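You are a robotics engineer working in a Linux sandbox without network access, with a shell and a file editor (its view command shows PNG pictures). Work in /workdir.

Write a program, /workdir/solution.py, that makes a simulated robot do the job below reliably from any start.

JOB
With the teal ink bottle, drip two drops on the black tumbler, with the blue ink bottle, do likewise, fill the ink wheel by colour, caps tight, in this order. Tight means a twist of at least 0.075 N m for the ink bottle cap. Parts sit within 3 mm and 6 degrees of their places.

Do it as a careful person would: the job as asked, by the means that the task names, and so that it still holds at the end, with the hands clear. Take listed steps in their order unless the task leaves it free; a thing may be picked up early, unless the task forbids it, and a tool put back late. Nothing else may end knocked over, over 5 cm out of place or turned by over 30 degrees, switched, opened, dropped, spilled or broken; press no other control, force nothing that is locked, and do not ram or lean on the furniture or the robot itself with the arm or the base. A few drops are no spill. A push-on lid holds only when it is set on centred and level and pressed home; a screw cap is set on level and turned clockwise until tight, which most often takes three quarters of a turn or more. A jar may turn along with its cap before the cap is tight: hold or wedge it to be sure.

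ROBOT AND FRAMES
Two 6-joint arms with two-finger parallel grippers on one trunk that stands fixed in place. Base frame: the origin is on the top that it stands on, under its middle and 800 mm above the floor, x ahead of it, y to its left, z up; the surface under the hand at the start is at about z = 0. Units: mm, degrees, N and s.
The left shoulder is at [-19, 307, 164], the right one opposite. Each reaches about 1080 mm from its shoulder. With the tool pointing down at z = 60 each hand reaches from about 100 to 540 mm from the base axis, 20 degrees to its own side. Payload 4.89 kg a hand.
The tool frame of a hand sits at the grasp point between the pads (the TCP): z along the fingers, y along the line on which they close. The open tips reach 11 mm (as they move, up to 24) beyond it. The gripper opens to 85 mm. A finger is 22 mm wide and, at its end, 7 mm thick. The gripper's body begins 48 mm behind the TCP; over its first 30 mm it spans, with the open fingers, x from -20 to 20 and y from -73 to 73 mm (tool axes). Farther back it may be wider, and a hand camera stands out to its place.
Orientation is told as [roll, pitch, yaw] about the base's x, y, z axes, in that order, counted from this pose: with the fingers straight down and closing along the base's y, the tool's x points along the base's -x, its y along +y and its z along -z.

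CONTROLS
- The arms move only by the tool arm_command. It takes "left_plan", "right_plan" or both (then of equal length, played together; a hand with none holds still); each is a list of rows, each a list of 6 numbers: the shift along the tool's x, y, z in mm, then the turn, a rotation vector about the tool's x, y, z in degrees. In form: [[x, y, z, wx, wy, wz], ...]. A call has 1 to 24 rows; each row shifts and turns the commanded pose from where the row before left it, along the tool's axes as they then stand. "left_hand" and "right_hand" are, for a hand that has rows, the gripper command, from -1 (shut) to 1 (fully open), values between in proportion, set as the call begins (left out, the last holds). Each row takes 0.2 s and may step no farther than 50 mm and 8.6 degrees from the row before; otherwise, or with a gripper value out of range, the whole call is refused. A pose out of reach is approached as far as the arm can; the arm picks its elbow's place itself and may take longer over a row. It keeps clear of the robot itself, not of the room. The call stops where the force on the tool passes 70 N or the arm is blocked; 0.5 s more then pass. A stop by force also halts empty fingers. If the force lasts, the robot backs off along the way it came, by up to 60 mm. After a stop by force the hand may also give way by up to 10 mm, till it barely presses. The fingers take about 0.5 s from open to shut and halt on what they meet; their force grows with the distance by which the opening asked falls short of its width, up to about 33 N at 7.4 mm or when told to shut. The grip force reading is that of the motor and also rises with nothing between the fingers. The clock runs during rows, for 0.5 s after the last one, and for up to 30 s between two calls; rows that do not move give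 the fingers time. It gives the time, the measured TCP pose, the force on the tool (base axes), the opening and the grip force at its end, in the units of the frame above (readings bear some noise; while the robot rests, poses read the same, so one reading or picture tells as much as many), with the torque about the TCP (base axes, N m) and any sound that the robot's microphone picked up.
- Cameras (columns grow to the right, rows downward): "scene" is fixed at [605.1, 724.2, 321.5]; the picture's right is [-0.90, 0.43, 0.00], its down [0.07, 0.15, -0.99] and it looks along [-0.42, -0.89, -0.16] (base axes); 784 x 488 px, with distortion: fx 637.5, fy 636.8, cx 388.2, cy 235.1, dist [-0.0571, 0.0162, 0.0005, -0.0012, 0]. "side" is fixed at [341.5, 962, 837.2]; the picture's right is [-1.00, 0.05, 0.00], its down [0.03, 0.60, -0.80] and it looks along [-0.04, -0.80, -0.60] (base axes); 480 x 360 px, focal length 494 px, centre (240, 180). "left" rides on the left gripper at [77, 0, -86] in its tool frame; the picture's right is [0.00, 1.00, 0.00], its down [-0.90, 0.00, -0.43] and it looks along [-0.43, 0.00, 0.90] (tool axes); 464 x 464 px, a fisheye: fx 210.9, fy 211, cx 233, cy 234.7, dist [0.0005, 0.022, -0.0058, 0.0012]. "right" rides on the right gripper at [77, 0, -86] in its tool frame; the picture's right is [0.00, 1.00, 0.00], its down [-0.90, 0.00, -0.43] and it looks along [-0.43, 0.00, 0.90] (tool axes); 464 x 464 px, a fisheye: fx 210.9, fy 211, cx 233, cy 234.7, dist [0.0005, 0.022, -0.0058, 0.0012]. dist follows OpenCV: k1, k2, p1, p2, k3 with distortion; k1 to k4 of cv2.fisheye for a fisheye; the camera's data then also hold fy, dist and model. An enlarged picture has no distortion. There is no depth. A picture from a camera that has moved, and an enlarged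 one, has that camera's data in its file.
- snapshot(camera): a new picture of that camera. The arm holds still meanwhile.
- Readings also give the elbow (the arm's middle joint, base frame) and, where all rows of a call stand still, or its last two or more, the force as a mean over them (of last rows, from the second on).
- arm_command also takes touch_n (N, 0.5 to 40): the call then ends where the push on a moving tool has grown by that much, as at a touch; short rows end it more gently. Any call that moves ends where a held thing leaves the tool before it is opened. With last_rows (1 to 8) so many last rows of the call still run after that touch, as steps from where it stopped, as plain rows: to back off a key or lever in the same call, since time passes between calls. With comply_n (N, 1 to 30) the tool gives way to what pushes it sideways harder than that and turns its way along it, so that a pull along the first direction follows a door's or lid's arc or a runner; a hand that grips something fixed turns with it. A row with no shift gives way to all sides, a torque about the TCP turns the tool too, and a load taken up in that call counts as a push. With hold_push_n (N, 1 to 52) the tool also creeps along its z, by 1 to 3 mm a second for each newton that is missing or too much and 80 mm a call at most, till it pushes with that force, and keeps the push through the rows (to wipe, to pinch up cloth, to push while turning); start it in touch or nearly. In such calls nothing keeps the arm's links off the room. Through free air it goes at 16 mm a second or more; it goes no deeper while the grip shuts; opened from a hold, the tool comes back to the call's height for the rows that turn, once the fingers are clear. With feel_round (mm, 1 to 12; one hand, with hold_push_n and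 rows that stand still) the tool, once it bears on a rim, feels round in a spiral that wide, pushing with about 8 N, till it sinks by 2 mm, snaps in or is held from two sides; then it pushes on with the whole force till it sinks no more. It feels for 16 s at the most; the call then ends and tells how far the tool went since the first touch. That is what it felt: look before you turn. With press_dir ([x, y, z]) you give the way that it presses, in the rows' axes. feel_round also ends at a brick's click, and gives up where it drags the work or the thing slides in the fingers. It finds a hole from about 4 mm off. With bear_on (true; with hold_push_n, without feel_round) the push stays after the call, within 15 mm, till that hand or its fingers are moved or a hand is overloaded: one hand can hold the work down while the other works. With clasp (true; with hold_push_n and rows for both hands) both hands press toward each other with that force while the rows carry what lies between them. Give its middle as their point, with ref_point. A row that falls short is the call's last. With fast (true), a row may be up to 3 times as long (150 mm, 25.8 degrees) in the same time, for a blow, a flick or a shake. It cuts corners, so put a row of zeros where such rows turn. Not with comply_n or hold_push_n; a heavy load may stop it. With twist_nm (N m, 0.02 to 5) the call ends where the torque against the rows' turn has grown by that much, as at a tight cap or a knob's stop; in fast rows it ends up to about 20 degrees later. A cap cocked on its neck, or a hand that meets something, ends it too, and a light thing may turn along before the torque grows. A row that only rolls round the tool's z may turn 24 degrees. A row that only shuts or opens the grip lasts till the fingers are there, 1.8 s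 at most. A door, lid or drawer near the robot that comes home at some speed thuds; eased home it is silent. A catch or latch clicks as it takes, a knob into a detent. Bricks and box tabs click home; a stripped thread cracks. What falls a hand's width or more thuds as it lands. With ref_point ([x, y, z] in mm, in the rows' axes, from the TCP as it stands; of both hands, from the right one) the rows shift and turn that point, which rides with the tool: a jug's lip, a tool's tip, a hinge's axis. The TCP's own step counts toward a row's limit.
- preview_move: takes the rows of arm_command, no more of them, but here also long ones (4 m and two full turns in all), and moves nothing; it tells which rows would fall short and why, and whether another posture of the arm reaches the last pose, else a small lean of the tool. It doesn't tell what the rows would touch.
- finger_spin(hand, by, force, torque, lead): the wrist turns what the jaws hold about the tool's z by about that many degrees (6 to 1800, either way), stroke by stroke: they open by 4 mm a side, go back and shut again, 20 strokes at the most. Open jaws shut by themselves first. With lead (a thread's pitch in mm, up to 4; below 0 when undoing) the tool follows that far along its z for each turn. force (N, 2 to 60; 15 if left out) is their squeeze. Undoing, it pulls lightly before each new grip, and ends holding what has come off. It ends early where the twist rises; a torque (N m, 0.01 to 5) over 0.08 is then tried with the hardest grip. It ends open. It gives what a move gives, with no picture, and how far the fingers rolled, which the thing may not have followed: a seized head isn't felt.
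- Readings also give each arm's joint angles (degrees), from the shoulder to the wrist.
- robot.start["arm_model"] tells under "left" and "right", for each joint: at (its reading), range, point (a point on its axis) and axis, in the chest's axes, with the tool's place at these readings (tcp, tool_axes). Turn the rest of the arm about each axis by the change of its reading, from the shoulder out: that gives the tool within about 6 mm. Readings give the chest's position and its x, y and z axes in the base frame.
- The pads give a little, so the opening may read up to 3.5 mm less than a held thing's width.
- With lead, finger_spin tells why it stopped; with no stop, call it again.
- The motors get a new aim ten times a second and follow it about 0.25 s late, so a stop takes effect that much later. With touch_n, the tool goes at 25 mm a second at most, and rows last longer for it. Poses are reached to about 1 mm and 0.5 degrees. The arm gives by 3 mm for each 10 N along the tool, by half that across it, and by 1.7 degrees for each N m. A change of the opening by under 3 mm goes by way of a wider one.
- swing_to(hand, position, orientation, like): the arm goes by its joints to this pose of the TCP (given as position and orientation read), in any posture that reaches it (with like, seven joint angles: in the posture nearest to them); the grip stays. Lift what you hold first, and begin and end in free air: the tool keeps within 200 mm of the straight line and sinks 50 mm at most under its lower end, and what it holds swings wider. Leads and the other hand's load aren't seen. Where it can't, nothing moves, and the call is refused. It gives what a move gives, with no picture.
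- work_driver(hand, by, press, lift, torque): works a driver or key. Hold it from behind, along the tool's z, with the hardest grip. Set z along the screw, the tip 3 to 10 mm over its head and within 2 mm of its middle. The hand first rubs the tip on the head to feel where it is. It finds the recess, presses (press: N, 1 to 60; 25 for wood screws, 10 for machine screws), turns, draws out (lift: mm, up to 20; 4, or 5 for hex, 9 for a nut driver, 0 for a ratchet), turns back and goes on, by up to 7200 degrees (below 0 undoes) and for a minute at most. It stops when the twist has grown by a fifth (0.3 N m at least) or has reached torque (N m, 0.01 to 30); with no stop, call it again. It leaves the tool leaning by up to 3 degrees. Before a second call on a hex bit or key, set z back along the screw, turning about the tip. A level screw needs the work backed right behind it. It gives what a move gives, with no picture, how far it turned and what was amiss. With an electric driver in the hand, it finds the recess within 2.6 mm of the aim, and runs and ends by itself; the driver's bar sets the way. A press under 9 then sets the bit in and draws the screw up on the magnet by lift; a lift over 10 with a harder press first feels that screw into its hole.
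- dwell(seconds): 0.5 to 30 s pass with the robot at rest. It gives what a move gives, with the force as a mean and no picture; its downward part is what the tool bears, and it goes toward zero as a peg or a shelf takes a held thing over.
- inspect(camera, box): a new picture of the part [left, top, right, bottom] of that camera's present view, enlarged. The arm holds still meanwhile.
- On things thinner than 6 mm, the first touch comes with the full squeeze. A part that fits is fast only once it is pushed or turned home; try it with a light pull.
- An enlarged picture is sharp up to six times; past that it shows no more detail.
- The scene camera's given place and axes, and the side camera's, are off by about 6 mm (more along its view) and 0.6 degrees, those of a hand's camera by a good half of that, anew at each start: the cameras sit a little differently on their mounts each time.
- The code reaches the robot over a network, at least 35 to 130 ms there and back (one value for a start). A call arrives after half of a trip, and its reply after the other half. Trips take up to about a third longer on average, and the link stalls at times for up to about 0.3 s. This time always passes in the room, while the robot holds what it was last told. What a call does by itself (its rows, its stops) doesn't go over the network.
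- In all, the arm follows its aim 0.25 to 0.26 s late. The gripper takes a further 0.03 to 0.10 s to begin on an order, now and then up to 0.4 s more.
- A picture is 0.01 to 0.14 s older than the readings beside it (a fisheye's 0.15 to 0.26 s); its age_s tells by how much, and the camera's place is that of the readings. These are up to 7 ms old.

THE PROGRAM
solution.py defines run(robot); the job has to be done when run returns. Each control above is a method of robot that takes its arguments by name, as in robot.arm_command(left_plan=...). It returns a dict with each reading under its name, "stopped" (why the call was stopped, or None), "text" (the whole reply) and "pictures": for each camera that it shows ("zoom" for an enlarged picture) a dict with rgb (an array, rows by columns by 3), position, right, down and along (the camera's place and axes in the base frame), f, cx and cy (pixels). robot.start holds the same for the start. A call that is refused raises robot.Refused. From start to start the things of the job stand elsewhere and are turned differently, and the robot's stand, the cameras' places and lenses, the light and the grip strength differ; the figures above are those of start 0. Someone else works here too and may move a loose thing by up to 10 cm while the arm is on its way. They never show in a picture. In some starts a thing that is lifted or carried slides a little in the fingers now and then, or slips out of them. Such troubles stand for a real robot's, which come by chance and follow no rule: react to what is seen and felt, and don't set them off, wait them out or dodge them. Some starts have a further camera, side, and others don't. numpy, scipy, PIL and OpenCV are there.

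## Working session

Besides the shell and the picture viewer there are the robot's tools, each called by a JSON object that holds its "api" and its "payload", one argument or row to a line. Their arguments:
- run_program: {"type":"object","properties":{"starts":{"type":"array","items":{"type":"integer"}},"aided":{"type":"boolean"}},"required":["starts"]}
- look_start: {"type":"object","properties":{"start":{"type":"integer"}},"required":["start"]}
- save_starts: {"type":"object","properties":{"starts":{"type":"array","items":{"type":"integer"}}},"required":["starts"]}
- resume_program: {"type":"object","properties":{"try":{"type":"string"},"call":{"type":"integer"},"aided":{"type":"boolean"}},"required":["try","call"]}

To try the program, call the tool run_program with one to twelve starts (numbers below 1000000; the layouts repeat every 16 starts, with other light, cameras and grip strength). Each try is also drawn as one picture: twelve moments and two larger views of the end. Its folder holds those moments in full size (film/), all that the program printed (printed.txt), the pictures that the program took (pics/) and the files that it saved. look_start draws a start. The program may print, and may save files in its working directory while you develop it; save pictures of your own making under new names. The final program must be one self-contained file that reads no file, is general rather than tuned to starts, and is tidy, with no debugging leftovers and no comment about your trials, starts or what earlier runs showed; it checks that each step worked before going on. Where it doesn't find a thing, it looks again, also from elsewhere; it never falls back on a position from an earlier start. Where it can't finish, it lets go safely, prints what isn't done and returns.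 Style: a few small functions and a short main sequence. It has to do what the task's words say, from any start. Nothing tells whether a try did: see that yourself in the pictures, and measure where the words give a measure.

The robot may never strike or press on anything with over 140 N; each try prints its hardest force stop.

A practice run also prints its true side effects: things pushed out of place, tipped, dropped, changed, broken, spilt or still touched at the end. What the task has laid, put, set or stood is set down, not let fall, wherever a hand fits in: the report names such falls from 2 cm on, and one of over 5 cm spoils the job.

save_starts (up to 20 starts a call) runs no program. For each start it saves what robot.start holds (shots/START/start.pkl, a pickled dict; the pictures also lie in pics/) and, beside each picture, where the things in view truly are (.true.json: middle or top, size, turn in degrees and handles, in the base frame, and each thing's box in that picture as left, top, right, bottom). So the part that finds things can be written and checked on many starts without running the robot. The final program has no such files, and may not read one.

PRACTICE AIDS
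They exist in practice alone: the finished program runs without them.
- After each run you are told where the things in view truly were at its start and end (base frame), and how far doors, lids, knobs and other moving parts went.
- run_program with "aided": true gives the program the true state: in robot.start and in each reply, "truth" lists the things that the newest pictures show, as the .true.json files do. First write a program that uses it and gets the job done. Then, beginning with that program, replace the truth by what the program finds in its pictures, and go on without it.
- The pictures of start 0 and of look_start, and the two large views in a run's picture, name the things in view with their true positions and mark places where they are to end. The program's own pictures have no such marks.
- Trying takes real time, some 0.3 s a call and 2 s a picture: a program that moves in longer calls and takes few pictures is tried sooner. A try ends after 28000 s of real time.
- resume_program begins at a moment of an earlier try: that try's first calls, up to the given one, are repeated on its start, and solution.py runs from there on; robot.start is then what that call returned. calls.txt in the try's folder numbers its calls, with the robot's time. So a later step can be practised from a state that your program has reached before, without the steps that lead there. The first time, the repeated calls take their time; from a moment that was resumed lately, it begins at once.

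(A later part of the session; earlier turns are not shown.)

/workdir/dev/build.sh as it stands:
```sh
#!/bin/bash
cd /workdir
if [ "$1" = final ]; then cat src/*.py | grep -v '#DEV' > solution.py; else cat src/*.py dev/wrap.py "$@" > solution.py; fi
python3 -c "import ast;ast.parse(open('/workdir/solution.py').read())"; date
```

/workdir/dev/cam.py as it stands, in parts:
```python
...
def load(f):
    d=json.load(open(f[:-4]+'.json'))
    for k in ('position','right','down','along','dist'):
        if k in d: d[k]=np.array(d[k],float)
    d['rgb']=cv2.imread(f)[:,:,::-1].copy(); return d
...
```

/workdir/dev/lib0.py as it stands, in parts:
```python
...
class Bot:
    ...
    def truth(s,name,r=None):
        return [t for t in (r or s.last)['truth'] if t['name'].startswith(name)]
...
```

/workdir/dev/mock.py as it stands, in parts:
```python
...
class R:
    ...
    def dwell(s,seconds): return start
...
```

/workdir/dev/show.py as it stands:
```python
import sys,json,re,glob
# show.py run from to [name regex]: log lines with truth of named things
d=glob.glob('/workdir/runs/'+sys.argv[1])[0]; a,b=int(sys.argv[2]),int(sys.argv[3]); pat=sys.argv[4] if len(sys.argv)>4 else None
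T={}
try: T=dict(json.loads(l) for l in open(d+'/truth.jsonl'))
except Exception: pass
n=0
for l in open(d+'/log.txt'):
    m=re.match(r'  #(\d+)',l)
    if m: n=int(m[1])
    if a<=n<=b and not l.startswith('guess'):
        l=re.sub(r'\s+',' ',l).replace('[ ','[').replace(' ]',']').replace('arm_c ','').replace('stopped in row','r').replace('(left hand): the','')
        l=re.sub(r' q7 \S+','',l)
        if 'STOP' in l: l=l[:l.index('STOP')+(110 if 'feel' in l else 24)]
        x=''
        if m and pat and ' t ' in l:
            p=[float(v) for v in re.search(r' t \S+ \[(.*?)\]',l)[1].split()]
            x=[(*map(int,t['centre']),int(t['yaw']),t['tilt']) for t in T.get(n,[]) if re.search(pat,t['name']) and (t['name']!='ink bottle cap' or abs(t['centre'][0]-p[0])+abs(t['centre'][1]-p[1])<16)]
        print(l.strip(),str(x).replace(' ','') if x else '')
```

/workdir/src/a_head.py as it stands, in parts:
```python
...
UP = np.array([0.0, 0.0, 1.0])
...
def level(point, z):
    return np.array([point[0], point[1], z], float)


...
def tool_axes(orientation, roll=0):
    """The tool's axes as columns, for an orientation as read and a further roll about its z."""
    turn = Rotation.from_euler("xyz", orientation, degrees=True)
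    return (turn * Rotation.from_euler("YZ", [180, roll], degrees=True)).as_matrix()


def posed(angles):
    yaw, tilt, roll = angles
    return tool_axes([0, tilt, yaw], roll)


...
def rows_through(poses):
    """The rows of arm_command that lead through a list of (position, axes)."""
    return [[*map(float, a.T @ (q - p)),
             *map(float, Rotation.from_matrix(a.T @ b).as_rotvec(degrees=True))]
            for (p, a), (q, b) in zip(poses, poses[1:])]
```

View /workdir/runs/032_start67/film.png

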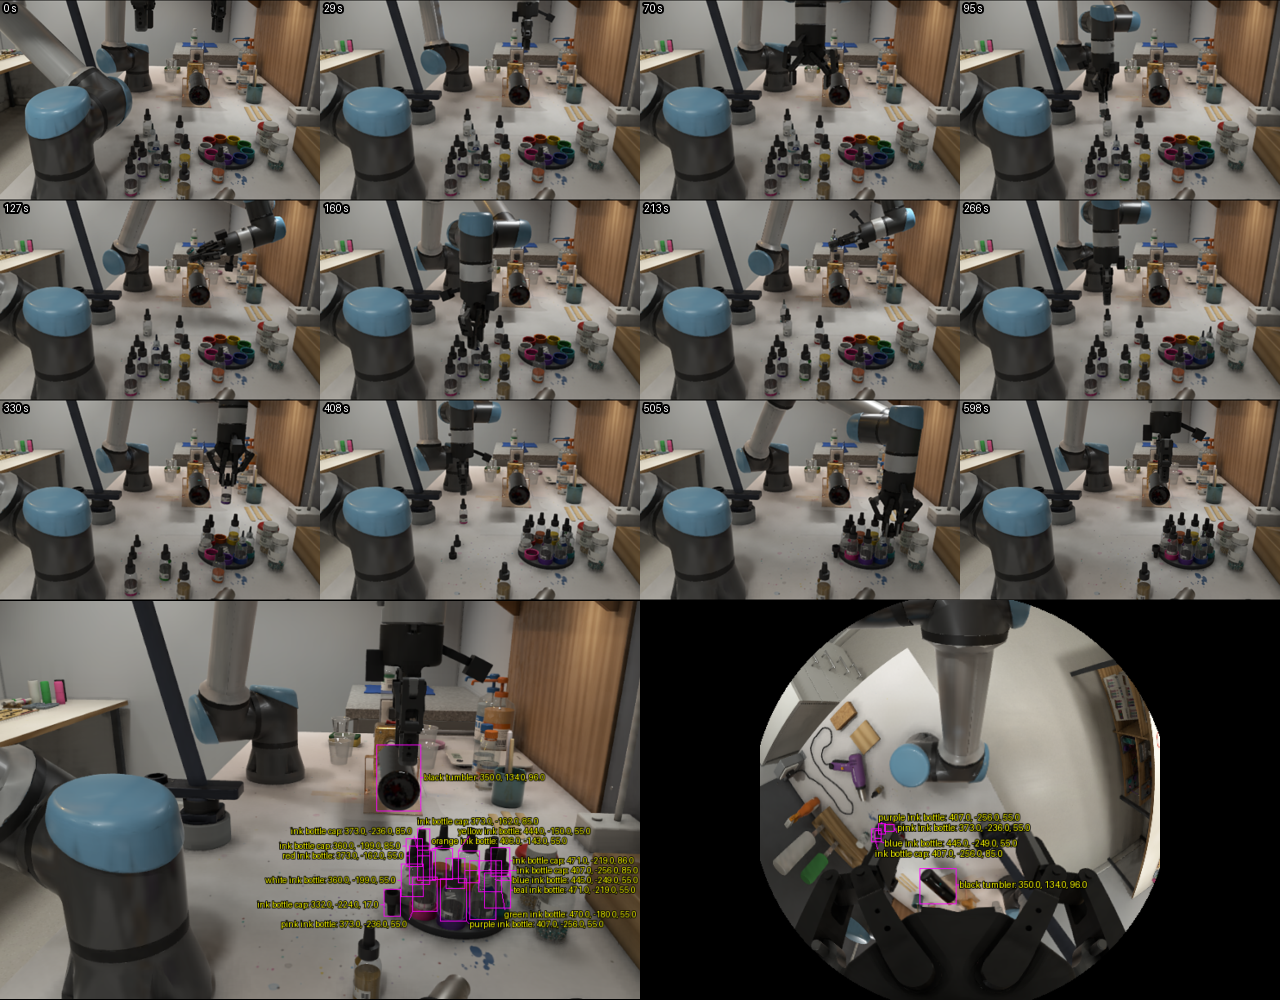

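```bash
cd /workdir && python3 dev/show.py 032_start67 273 282 'cap'; python3 - <<'E'
import json
T=dict(json.loads(l) for l in open('/workdir/runs/032_start67/truth.jsonl'))
for n in (277,278,279,280,281,282,283,285,290,340):
    print(n,[(t['centre'],t['tilt'],t['yaw']) for t in T.get(n,[]) if t['name']=='ink bottle cap' and t['centre'][2]<60])
T=dict(json.loads(l) for l in open('/workdir/runs/032_start61/truth.jsonl'))
for n in (106,107,108,109,141,142,143):
    print(n,[(t['name'][:5],t['centre'],t['tilt']) for t in T.get(n,[]) if t['name'][:5] in ('blue ','white','red i','black','ink w') and t['centre'][0]<500])
E
grep -n 'touch_n=5' runs/032_start*/log.txt | grep -E ' (69|70)\.[0-9] ' | cut -c1-190
```

```text
#273 plan=13 hand=35.0 t 429.1 [160.7 -242.8 135.7] [0. 0. -60.1] F [0.6 0.7 -0.9] M 0.0 w 35.3 g 0.1 [(162,-243,17,-93,0)]
#274 inspect 
locate cap None 0.65 [161.25 -242.5 0.] [161.32 -241.9 0.] [0. 0. 1.] 
#275 plan=4 t 430.8 [161.6 -241.6 60.6] [0. 0. -60.1] F [0.1 0.1 0.2] M -0.02 w 35.3 g 0.0 [(162,-243,17,-93,0)]
#276 plan=8 touch_n=5 t 432.9 [161.7 -241.4 27.2] [0. 0. -60.1] F [-1.1 -0.4 -0.2] M -0.02 w 35.3 g 0.0 [(162,-243,17,-93,0)]
#277 plan=1 hand=0.0 t 434.3 [161.8 -241.4 27.2] [0. 0. -60.1] F [0.1 -0.3 0.1] M 0.01 w 21.3 g 22.0 [(162,-243,17,-94,0)]
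#278 plan=8 t 436.4 [161.7 -241.3 190.4] [0. 0. -60.1] F [0.3 0.1 -0.2] M -0.02 w 21.3 g 21.9 [(162,-242,180,-94,0)]
#279 plan=8 t 438.6 [451.4 -264.6 200.8] [-0.2 0.2 -60.1] F [-0.7 -1.1 0.9] M 0.0 w 0.2 g 15.9 STOP r 8  held thing lef 
TROUBLE r 8  held thing left the tool; the commanded pose is now the measured one 
#280 plan=1 hand=7.2 t 439.6 [451.4 -264.7 200.9] [-0.2 0.2 -60.1] F [-0.2 -0.1 -0.4] M 0.01 w 7.9 g 0.0 
#281 plan=4 t 441.0 [451.5 -264.2 231.] [0.2 0. -60.1] F [-0.4 -0.1 0.2] M -0.04 w 7.9 g 0.0 
#282 plan=11 hand=85.0 t 443.9 [291.8 126.8 258.5] [-0.4 -0.1 0.] F [-0.7 -0.7 -0.3] M 0.01 w 84.9 g 0.1 
277 [([162.0, -175.0, 17.0], 0, -90.0), ([162.0, -243.0, 17.0], 0, -94.0)]
278 [([162.0, -175.0, 17.0], 0, -90.0)]
279 [([162.0, -175.0, 17.0], 0, -90.0), ([331.0, -224.0, 17.0], 178, -22.0)]
280 [([162.0, -175.0, 17.0], 0, -90.0), ([332.0, -224.0, 17.0], 180, -22.0)]
281 [([162.0, -175.0, 17.0], 0, -90.0), ([332.0, -224.0, 17.0], 180, -22.0)]
282 [([162.0, -175.0, 17.0], 0, -90.0), ([332.0, -224.0, 17.0], 180, -22.0)]
283 [([162.0, -175.0, 17.0], 0, -90.0), ([332.0, -224.0, 17.0], 180, -22.0)]
285 [([162.0, -175.0, 17.0], 0, -90.0), ([332.0, -224.0, 17.0], 180, -22.0)]
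290 [([162.0, -175.0, 17.0], 0, -90.0), ([332.0, -224.0, 17.0], 180, -22.0)]
340 [([332.0, -224.0, 17.0], 180, -22.0)]
106 [('black', [350.0, 134.0, 96.0], 90), ('blue ', [198.0, -20.0, 43.0], 0), ('red i', [285.0, -165.0, 43.0], 0), ('white', [194.0, -87.0, 43.0], 0)]
107 [('black', [350.0, 134.0, 96.0], 90), ('blue ', [198.0, -20.0, 43.0], 0), ('red i', [285.0, -165.0, 43.0], 0), ('white', [194.0, -87.0, 43.0], 0)]
108 [('black', [350.0, 134.0, 96.0], 90), ('blue ', [198.0, -20.0, 43.0], 0), ('red i', [285.0, -165.0, 43.0], 0), ('white', [194.0, -87.0, 43.0], 0)]
109 [('black', [350.0, 134.0, 96.0], 90), ('blue ', [198.0, -20.0, 43.0], 0), ('red i', [285.0, -165.0, 43.0], 0), ('white', [194.0, -87.0, 43.0], 0)]
141 [('black', [350.0, 134.0, 96.0], 90), ('blue ', [199.0, -21.0, 43.0], 0), ('red i', [285.0, -165.0, 43.0], 0), ('white', [194.0, -87.0, 43.0], 0)]
142 [('black', [350.0, 134.0, 96.0], 90), ('blue ', [199.0, -21.0, 43.0], 0), ('red i', [285.0, -165.0, 43.0], 0), ('white', [194.0, -87.0, 43.0], 0)]
143 [('black', [350.0, 134.0, 96.0], 90), ('blue ', [199.0, -21.0, 43.0], 0), ('red i', [285.0, -165.0, 43.0], 0), ('white', [193.0, -87.0, 43.0], 0)]
runs/032_start39/log.txt:93:  #61 arm_c plan=18 touch_n=5 t 109.7 [159.3 -11.1  31.7] [ -0.4  69.5 -20.2] F [ 0.1  0.  -0.1] M -0.01 w 46.2 g 0.1 q7 9.4  
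runs/032_start39/log.txt:143:  #105 arm_c plan=18 touch_n=5 t 175.6 [200.  -10.1  32. ] [  1.2  69.7 -18.6] F [ 0.1  0.2 -0.3] M -0.01 w 46.4 g 0.1 q7 8.7  
runs/032_start45/log.txt:96:  #64 arm_c plan=18 touch_n=5 t 116.9 [181.1   8.2  31.6] [  0.   69.7 -19.8] F [ 0.6 -0.3  0. ] M 0.02 w 46.3 g 0.1 q7 8.3  
runs/032_start45/log.txt:220:  #152 arm_c plan=18 touch_n=5 t 268.8 [181.5   6.6  32. ] [  0.7  69.9 -19.1] F [ 0.4 -0.3  0.1] M -0.03 w 46.4 g 0.0 q7 8.5  
runs/032_start45/log.txt:278:  #202 arm_c plan=18 touch_n=5 t 340.6 [201.9 -22.8  53.7] [  0.3  70.2 -19.2] F [ 0.  -0.6 -0.2] M 0.0 w 45.4 g 0.1 q7 8.6 STOP stopped in row 14 (left hand): t
runs/032_start45/log.txt:393:  #273 arm_c plan=18 touch_n=5 t 486.3 [199.8 -23.9  32.8] [ -1.1  70.2 -20.8] F [ 0.5 -0.4  0. ] M -0.03 w 45.4 g 0.1 q7 8.1  
runs/032_start45/log.txt:472:  #338 arm_c plan=10 touch_n=5 t 580.9 [190.2 -89.2  77.4] [-0.1  0.1 10.1] F [-0.1 -0.4 -0.7] M 0.0 w 34.8 g 0.1 q7 70.9  
runs/032_start49/log.txt:154:  #114 arm_c plan=18 touch_n=5 t 188.1 [198.7 -12.9  31.3] [ -0.2  69.9 -20.2] F [-0.3 -0.6 -0.1] M 0.04 w 45.6 g 0.1 q7 8.2  
runs/032_start52/log.txt:93:  #61 arm_c plan=18 touch_n=5 t 106.7 [162.4  -9.   32.5] [ -0.2  70.2 -20. ] F [-0.1  0.1 -0.1] M -0.01 w 46.5 g 0.1 q7 9.0  
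runs/032_start52/log.txt:145:  #107 arm_c plan=18 touch_n=5 t 174.3 [201.2  -8.9  32.8] [  0.3  70.1 -19.7] F [ 0.6  0.2 -0.3] M 0.02 w 46.3 g 0.1 q7 8.1  
runs/032_start55/log.txt:94:  #62 arm_c plan=18 touch_n=5 t 115.8 [156.6 -11.2  32.5] [  0.5  69.9 -19.7] F [-0.3  0.1 -0.1] M 0.01 w 46.3 g 0.1 q7 9.5  
runs/032_start55/log.txt:151:  #113 arm_c plan=18 touch_n=5 t 191.2 [198.9 -12.4  32.3] [  1.1  70.1 -19.5] F [ 0.  -0.8 -0.1] M -0.01 w 46.4 g 0.1 q7 8.4  
runs/032_start58/log.txt:93:  #61 arm_c plan=18 touch_n=5 t 109.2 [159.2  -9.6  32. ] [ -1.5  69.8 -21.1] F [-0.3 -0.7 -0.2] M 0.02 w 46.6 g 0.1 q7 8.8  
runs/032_start58/log.txt:151:  #111 arm_c plan=18 touch_n=5 t 180.8 [200.9 -10.   31.5] [ -0.9  70.2 -20.5] F [ 0.2 -1.5  1.1] M 0.0 w 46.4 g 0.1 q7 7.8  
runs/032_start61/log.txt:94:  #62 arm_c plan=18 touch_n=5 t 113.7 [180.6   8.4  32.4] [ -0.2  70.1 -20.4] F [-0.2 -0.7 -0.3] M 0.02 w 46.3 g 0.1 q7 7.9  
runs/032_start61/log.txt:145:  #107 arm_c plan=18 touch_n=5 t 179.8 [202.1 -21.7  55.4] [  1.   70.1 -19. ] F [ 0.6 -0.3 -0.2] M -0.03 w 46.4 g 0.0 q7 8.7 STOP stopped in row 14 (left hand):
runs/032_start61/log.txt:202:  #142 arm_c plan=18 touch_n=5 t 250.7 [202.2 -22.5  50.5] [ -0.2  69.9 -19.7] F [0.2 0.6 0.7] M 0.01 w 46.5 g 0.0 q7 8.5 STOP stopped in row 15 (left hand): the
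runs/032_start61/log.txt:259:  #177 arm_c plan=18 touch_n=5 t 323.2 [202.4 -19.   32.7] [  0.8  70.1 -19.4] F [ 1.1 -0.1  0. ] M 0.02 w 46.5 g 0.1 q7 8.5  
runs/032_start61/log.txt:329:  #236 arm_c plan=10 touch_n=5 t 414.1 [193.8 -86.5  76.6] [ 0.   0.2 10.2] F [ 0.8  0.8 -0.4] M 0.01 w 35.7 g 0.0 q7 70.5  
runs/032_start67/log.txt:94:  #62 arm_c plan=18 touch_n=5 t 109.8 [158.7  -0.2  31.8] [ -0.2  69.7 -20.2] F [-0.2  0.2 -0.5] M 0.02 w 46.4 g 0.0 q7 9.0  
runs/032_start67/log.txt:154:  #114 arm_c plan=18 touch_n=5 t 180.4 [199.6 -10.5  32.3] [ -0.9  69.7 -20.8] F [-0.2  0.6 -0.4] M -0.02 w 45.5 g 0.1 q7 8.0  
```

```bash
cd /workdir && python3 - <<'E'
import pickle,json,glob,numpy as np
for s in range(16):
    st=pickle.load(open(f'shots/{s}/start.pkl','rb'))
    L,R=[np.array(st['arm_model'][k]['point'][0]) for k in ('left','right')]
    T={}
    for f in glob.glob(f'shots/{s}/pics/*.true.json'):
        j=json.load(open(f))
        for t in (j if isinstance(j,list) else j['things']):
            if 'ink bottle' in t['name'] and t['centre'][2]<50: T[t['name']+str(t['centre'])]=np.array(t['centre'])
    d=sorted((round(np.linalg.norm((v-R)[:2])),k) for k,v in T.items())[:3]
    print(s,L.round(),R.round(),d)
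E
cat > dev/x1.py <<'E'
def run(robot):
    r=robot.dwell(seconds=0.5)
    p=np.array(r['left_position'],float); a=tool_axes(r['left_orientation'])
    print(p,r['left_orientation'],r['right_joint angles'])
    foot=np.array([176.5,-394.5,0])
    for yaw,tilt in [(-170,-20),(-170,-30),(-170,-40),(-170,-55),(-170,-10),(-150,-30),(-190,-30),(-130,-30)]:
        for back in (0,10):
            ax=posed((yaw,tilt,0)); g=foot+78*UP-back*ax[:,2]
            rows=rows_through([(p,a),(level(g,135),ax),(g+20*UP,ax),(g+10*UP,ax),(g,ax),(g-10*UP,ax)])
            print(yaw,tilt,back,robot.preview_move(left_plan=rows)['text'][:420])
E
dev/build.sh dev/x1.py
```

```text
0 [ 60. 420.   0.] [  60. -420.    0.] [(159, 'pink ink bottle[209.0, -364.0, 43.0]'), (211, 'purple ink bottle[206.0, -267.0, 43.0]'), (258, 'ink bottle cap[162.0, -183.0, 17.0]')]
1 [ 60. 420.   0.] [  60. -420.    0.] [(142, 'pink ink bottle[163.0, -322.0, 43.0]'), (206, 'purple ink bottle[237.0, -315.0, 43.0]'), (233, 'ink bottle cap[166.0, -212.0, 17.0]')]
2 [ 60. 420.   0.] [  60. -420.    0.] [(164, 'purple ink bottle[184.0, -313.0, 43.0]'), (179, 'pink ink bottle[234.0, -380.0, 43.0]'), (213, 'ink bottle cap[162.0, -233.0, 17.0]')]
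3 [ 60. 420.   0.] [  60. -420.    0.] [(130, 'pink ink bottle[186.0, -387.0, 43.0]'), (174, 'purple ink bottle[201.0, -318.0, 43.0]'), (204, 'ink bottle cap[162.0, -243.0, 17.0]')]
4 [ 60. 420.   0.] [  60. -420.    0.] [(143, 'purple ink bottle[162.0, -320.0, 43.0]'), (153, 'pink ink bottle[213.0, -410.0, 43.0]'), (199, 'ink bottle cap[163.0, -250.0, 17.0]')]
5 [ 60. 420.   0.] [  60. -420.    0.] [(157, 'pink ink bottle[205.0, -361.0, 43.0]'), (193, 'purple ink bottle[184.0, -272.0, 43.0]'), (246, 'green ink bottle[261.0, -278.0, 43.0]')]
6 [ 60. 420.   0.] [  60. -420.    0.] [(156, 'purple ink bottle[154.0, -296.0, 43.0]'), (161, 'pink ink bottle[215.0, -377.0, 43.0]'), (213, 'ink bottle cap[162.0, -233.0, 17.0]')]
7 [ 60. 420.   0.] [  60. -420.    0.] [(123, 'purple ink bottle[152.0, -339.0, 43.0]'), (129, 'pink ink bottle[189.0, -410.0, 43.0]'), (200, 'ink bottle cap[156.0, -244.0, 17.0]')]
8 [ 60. 420.   0.] [  60. -420.    0.] [(147, 'pink ink bottle[204.0, -391.0, 43.0]'), (161, 'purple ink bottle[166.0, -299.0, 43.0]'), (213, 'ink bottle cap[162.0, -233.0, 17.0]')]
9 [ 60. 420.   0.] [  60. -420.    0.] [(151, 'purple ink bottle[179.0, -327.0, 43.0]'), (196, 'pink ink bottle[244.0, -352.0, 43.0]'), (199, 'ink bottle cap[166.0, -252.0, 17.0]')]
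10 [ 60. 420.   0.] [  60. -420.    0.] [(127, 'pink ink bottle[187.0, -413.0, 43.0]'), (153, 'purple ink bottle[157.0, -302.0, 43.0]'), (204, 'ink bottle cap[178.0, -253.0, 17.0]')]
11 [ 60. 420.   0.] [  60. -420.    0.] [(154, 'pink ink bottle[165.0, -308.0, 43.0]'), (213, 'ink bottle cap[162.0, -233.0, 17.0]'), (216, 'purple ink bottle[251.0, -320.0, 43.0]')]
12 [ 60. 420.   0.] [  60. -420.    0.] [(178, 'pink ink bottle[238.0, -409.0, 13.0]'), (180, 'purple ink bottle[207.0, -316.0, 43.0]'), (214, 'ink bottle cap[157.0, -229.0, 17.0]')]
13 [ 60. 420.   0.] [  60. -420.    0.] [(119, 'pink ink bottle[176.0, -394.0, 43.0]'), (180, 'purple ink bottle[217.0, -331.0, 43.0]'), (213, 'ink bottle cap[162.0, -233.0, 17.0]')]
14 [ 60. 420.   0.] [  60. -420.    0.] [(162, 'pink ink bottle[221.0, -404.0, 43.0]'), (182, 'purple ink bottle[216.0, -327.0, 43.0]'), (199, 'ink bottle cap[163.0, -250.0, 17.0]')]
15 [ 60. 420.   0.] [  60. -420.    0.] [(168, 'blue ink bottle[174.0, -297.0, 43.0]'), (171, 'pink ink bottle[221.0, -362.0, 43.0]'), (207, 'ink bottle cap[150.0, -234.0, 17.0]')]
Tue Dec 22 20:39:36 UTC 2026
```

{"api": "resume_program", "payload": {
  "try": "032_start61",
  "call": 309,
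  "aided": true
}}

```text
start 61: the program ran to its end; ended at 537 s after 17 calls; force stops 0; side effects: none; picture: runs/033_start61/film.png
truly, at the start (base frame, mm): teal ink bottle middle [208.0, -203.0, 43.0], turned -69.0 degrees; black tumbler middle [350.0, 135.0, 96.0], turned 0.0 degrees; blue ink bottle middle [245.0, -273.0, 43.0], turned 71.0 degrees; red ink bottle middle [285.0, -165.0, 43.0], turned 113.0 degrees; orange ink bottle middle [264.0, -219.0, 43.0], turned -79.0 degrees; yellow ink bottle middle [294.0, -274.0, 43.0], turned -92.0 degrees; green ink bottle middle [422.0, -329.0, 43.0], turned 163.0 degrees; purple ink bottle middle [217.0, -331.0, 43.0], turned -67.0 degrees; pink ink bottle middle [176.0, -394.0, 43.0], turned 95.0 degrees; white ink bottle middle [194.0, -87.0, 43.0], turned -57.0 degrees; ink bottle cap middle [158.0, -179.0, 17.0], turned -87.0 degrees; ink bottle cap middle [162.0, -233.0, 17.0], turned -90.0 degrees; lid middle [535.0, -180.0, 83.0], turned -65.0 degrees; dial middle [550.0, -120.0, 48.0], turned to 0.0 degrees (shut 0.0, open 355.0); ink bottle cap middle [299.0, -397.0, 73.0], turned -106.0 degrees; kitchen timer middle [550.0, -120.0, 17.0], turned -90.0 degrees
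truly, at the end (base frame, mm): teal ink bottle middle [470.0, -219.0, 55.0], turned -171.0 degrees; black tumbler middle [350.0, 134.0, 96.0], turned 180.0 degrees; blue ink bottle middle [445.0, -249.0, 55.0], turned 102.0 degrees; red ink bottle middle [372.0, -164.0, 55.0], turned 143.0 degrees; orange ink bottle middle [405.0, -145.0, 55.0], turned -79.0 degrees; yellow ink bottle middle [445.0, -151.0, 55.0], turned -112.0 degrees; green ink bottle middle [470.0, -180.0, 55.0], turned 92.0 degrees; purple ink bottle middle [406.0, -256.0, 55.0], turned -47.0 degrees; pink ink bottle middle [176.0, -394.0, 43.0], turned 95.0 degrees; white ink bottle middle [358.0, -200.0, 55.0], turned -57.0 degrees; ink bottle cap middle [158.0, -179.0, 17.0], turned -87.0 degrees; ink bottle cap middle [162.0, -233.0, 17.0], turned -90.0 degrees; ink bottle cap middle [176.0, -394.0, 73.0], turned 95.0 degrees; ink bottle cap middle [299.0, -397.0, 73.0], turned -106.0 degrees; gold ink bottle middle [299.0, -397.0, 43.0], turned -106.0 degrees; heat gun middle [396.0, -520.0, 28.0], turned 60.0 degrees
truly, parts that move: dial turns from 0 (shut) to 355 (open) degrees: 0 at the start, 0 to 0 on the way, 0 at the end; drive socket turns from 0 (shut) to 360 (open) degrees: 366.1 at the start, 366.1 to 5511.7 on the way, 5511.7 at the end
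[ 176.1 -394.4  135.3] [0.1, -20.0, -170.1] [61.0, -45.2, 0.0, 70.3, 25.4, 90.1, 1.1]
-170 -20 0 left hand would fall short: row 4, 5 (row 4: the arm would meet the robot's body; short by 10.0 mm and 0.0 degrees; no clear posture reaches the last pose from here; it does with the tool turned by [-8.0, -12.0, 4.0] degrees about the base axes)
-170 -20 10 every row is in reach
-170 -30 0 left hand would fall short: row 4, 5 (row 4: the arm would meet the robot's body; short by 13.0 mm and 0.0 degrees; no clear posture reaches the last pose from here; it does with the tool turned by [3.0, -15.0, 0.0] degrees about the base axes)
-170 -30 10 every row is in reach
-170 -40 0 left hand would fall short: row 4, 5 (row 4: the arm would meet the robot's body; short by 11.0 mm and 0.0 degrees; no clear posture reaches the last pose from here; it does with the tool turned by [5.0, -30.0, 0.0] degrees about the base axes)
-170 -40 10 every row is in reach
-170 -55 0 left hand would fall short: row 4, 5 (row 4: the arm would meet the robot's body; short by 9.0 mm and 0.0 degrees; no clear posture reaches the last pose from here; it does with the tool turned by [-8.0, -23.0, 17.0] degrees about the base axes)
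-170 -55 10 every row is in reach
-170 -10 0 every row is in reach
-170 -10 10 every row is in reach
-150 -30 0 every row is in reach
-150 -30 10 every row is in reach
-190 -30 0 left hand would fall short: row 3, 4, 5 (row 3: the arm would meet the robot's body; short by 6.0 mm and 0.0 degrees; no clear posture reaches the last pose from here)
-190 -30 10 left hand would fall short: row 4, 5 (row 4: the arm would meet the robot's body; short by 5.0 mm and 0.0 degrees; no clear posture reaches the last pose from here; it does with the tool turned by [-22.0, -18.0, 11.0] degrees about the base axes)
-130 -30 0 left hand would fall short: row 4, 5 (row 4: the arm would meet the robot's body; short by 12.0 mm and 0.0 degrees; no clear posture reaches the last pose from here; it does with the tool turned by [14.0, 0.0, -5.0] degrees about the base axes)
-130 -30 10 every row is in reach
```

```bash
cd /workdir && grep -B2 -E 'TROUBLE.*(left the tool|slipped)' runs/0[2-3]*/log.txt | grep -v '^--' | sed -E 's/ +/ /g; s/runs\///; s/\/log.txt//; s/ F \[.*\] M [-0-9.]+//; s/ q7.*STOP stopped in/ STOP/' | cut -c1-150 | grep -v TROUBLE
```

```text
023_start44- #310 arm_c plan=1 hand=0.0 t 584.9 [236. -26. 78.8] [ 0. 0.2 -20. ] w 21.7 g 26.4 q7 32.2 
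023_start44- #311 arm_c plan=6 t 586.7 [235. -25.7 190.1] [ -0.2 0. -20. ] w 0.2 g 21.9 q7 32.3 
025_start43- #99 arm_c plan=1 hand=26.0 t 165.2 [185.4 -18.5 32.7] [ -0.6 70.1 -20.5] w 27.5 g 3.7 q7 8.5 
025_start43- #100 arm_c plan=8 t 166.7 [185.7 -18.1 107.2] [ -1.1 69.9 -20.9] w 26.1 g 0.1 STOP row 5 (left hand): the held thing left the tool; the c
031_start45- #235 arm_c plan=1 hand=0.0 t 386.4 [ 422.8 -327.6 78.2] [ 0. 0. 20.1] w 21.1 g 25.2 q7 75.0 
031_start45- #236 arm_c plan=6 t 388.4 [ 421.8 -326.6 189.4] [-0.2 -0.1 20.1] w 0.1 g 20.2 STOP row 6 (left hand): the held thing left the tool; the c
031_start47- #67 arm_c plan=1 hand=26.0 t 117.5 [180.5 -15.5 32.9] [ -0.4 69.7 -20.2] w 27.6 g 4.0 q7 8.8 
031_start47- #68 arm_c plan=8 t 119.5 [181.6 -16.6 169. ] [ -0.6 69.4 -20.2] w 25.8 g 0.2 STOP row 8 (left hand): the held thing left the tool; the co
031_start58- #99 arm_c plan=1 hand=0.0 t 161.0 [ 226.7 -276.1 79.1] [ 0.1 0.2 -20.2] w 15.0 g 27.0 q7 45.6 
031_start58- #100 arm_c plan=6 t 163.0 [ 226.3 -277.8 190.4] [ 0.1 0.2 -20.2] w 0.1 g 20.4 STOP row 6 (left hand): the held thing left the tool; the c
032_start45- #65 arm_c plan=1 hand=26.0 t 118.7 [181.1 8.1 31.6] [ 0. 69.7 -19.8] w 27.4 g 3.0 q7 8.3 
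032_start45- #66 arm_c plan=8 t 120.8 [180.7 7.1 173.5] [ -0.1 69.3 -19.9] w 25.9 g 0.0 STOP row 8 (left hand): the held thing left the tool; the comm
032_start58- #284 arm_c plan=1 hand=0.0 t 449.4 [ 161.4 -175.8 27. ] [ -0.1 -0.1 -60.1] w 21.3 g 27.9 q7 7.4 
032_start58- #285 arm_c plan=8 t 451.7 [ 162.2 -174.4 189.9] [ -0.1 -0.1 -60.1] w 0.0 g 22.0 q7 7.3 {'heard': 'thud'}
032_start58- #322 arm_c plan=1 hand=0.0 t 535.5 [ 179.5 -254.9 26.5] [ -0.3 0.3 -140.2] w 21.8 g 27.8 q7 -71.4 
032_start58- #323 arm_c plan=8 t 537.8 [ 177.1 -252.7 192.3] [ -0.3 0.3 -140.2] w 0.0 g 21.7 STOP row 8 (left hand): the held thing left the tool; the
032_start67- #278 arm_c plan=8 t 436.4 [ 161.7 -241.3 190.4] [ 0. 0. -60.1] w 21.3 g 21.9 q7 9.6 
032_start67- #279 arm_c plan=8 t 438.6 [ 451.4 -264.6 200.8] [ -0.2 0.2 -60.1] w 0.2 g 15.9 STOP row 8 (left hand): the held thing left the tool; the 
```

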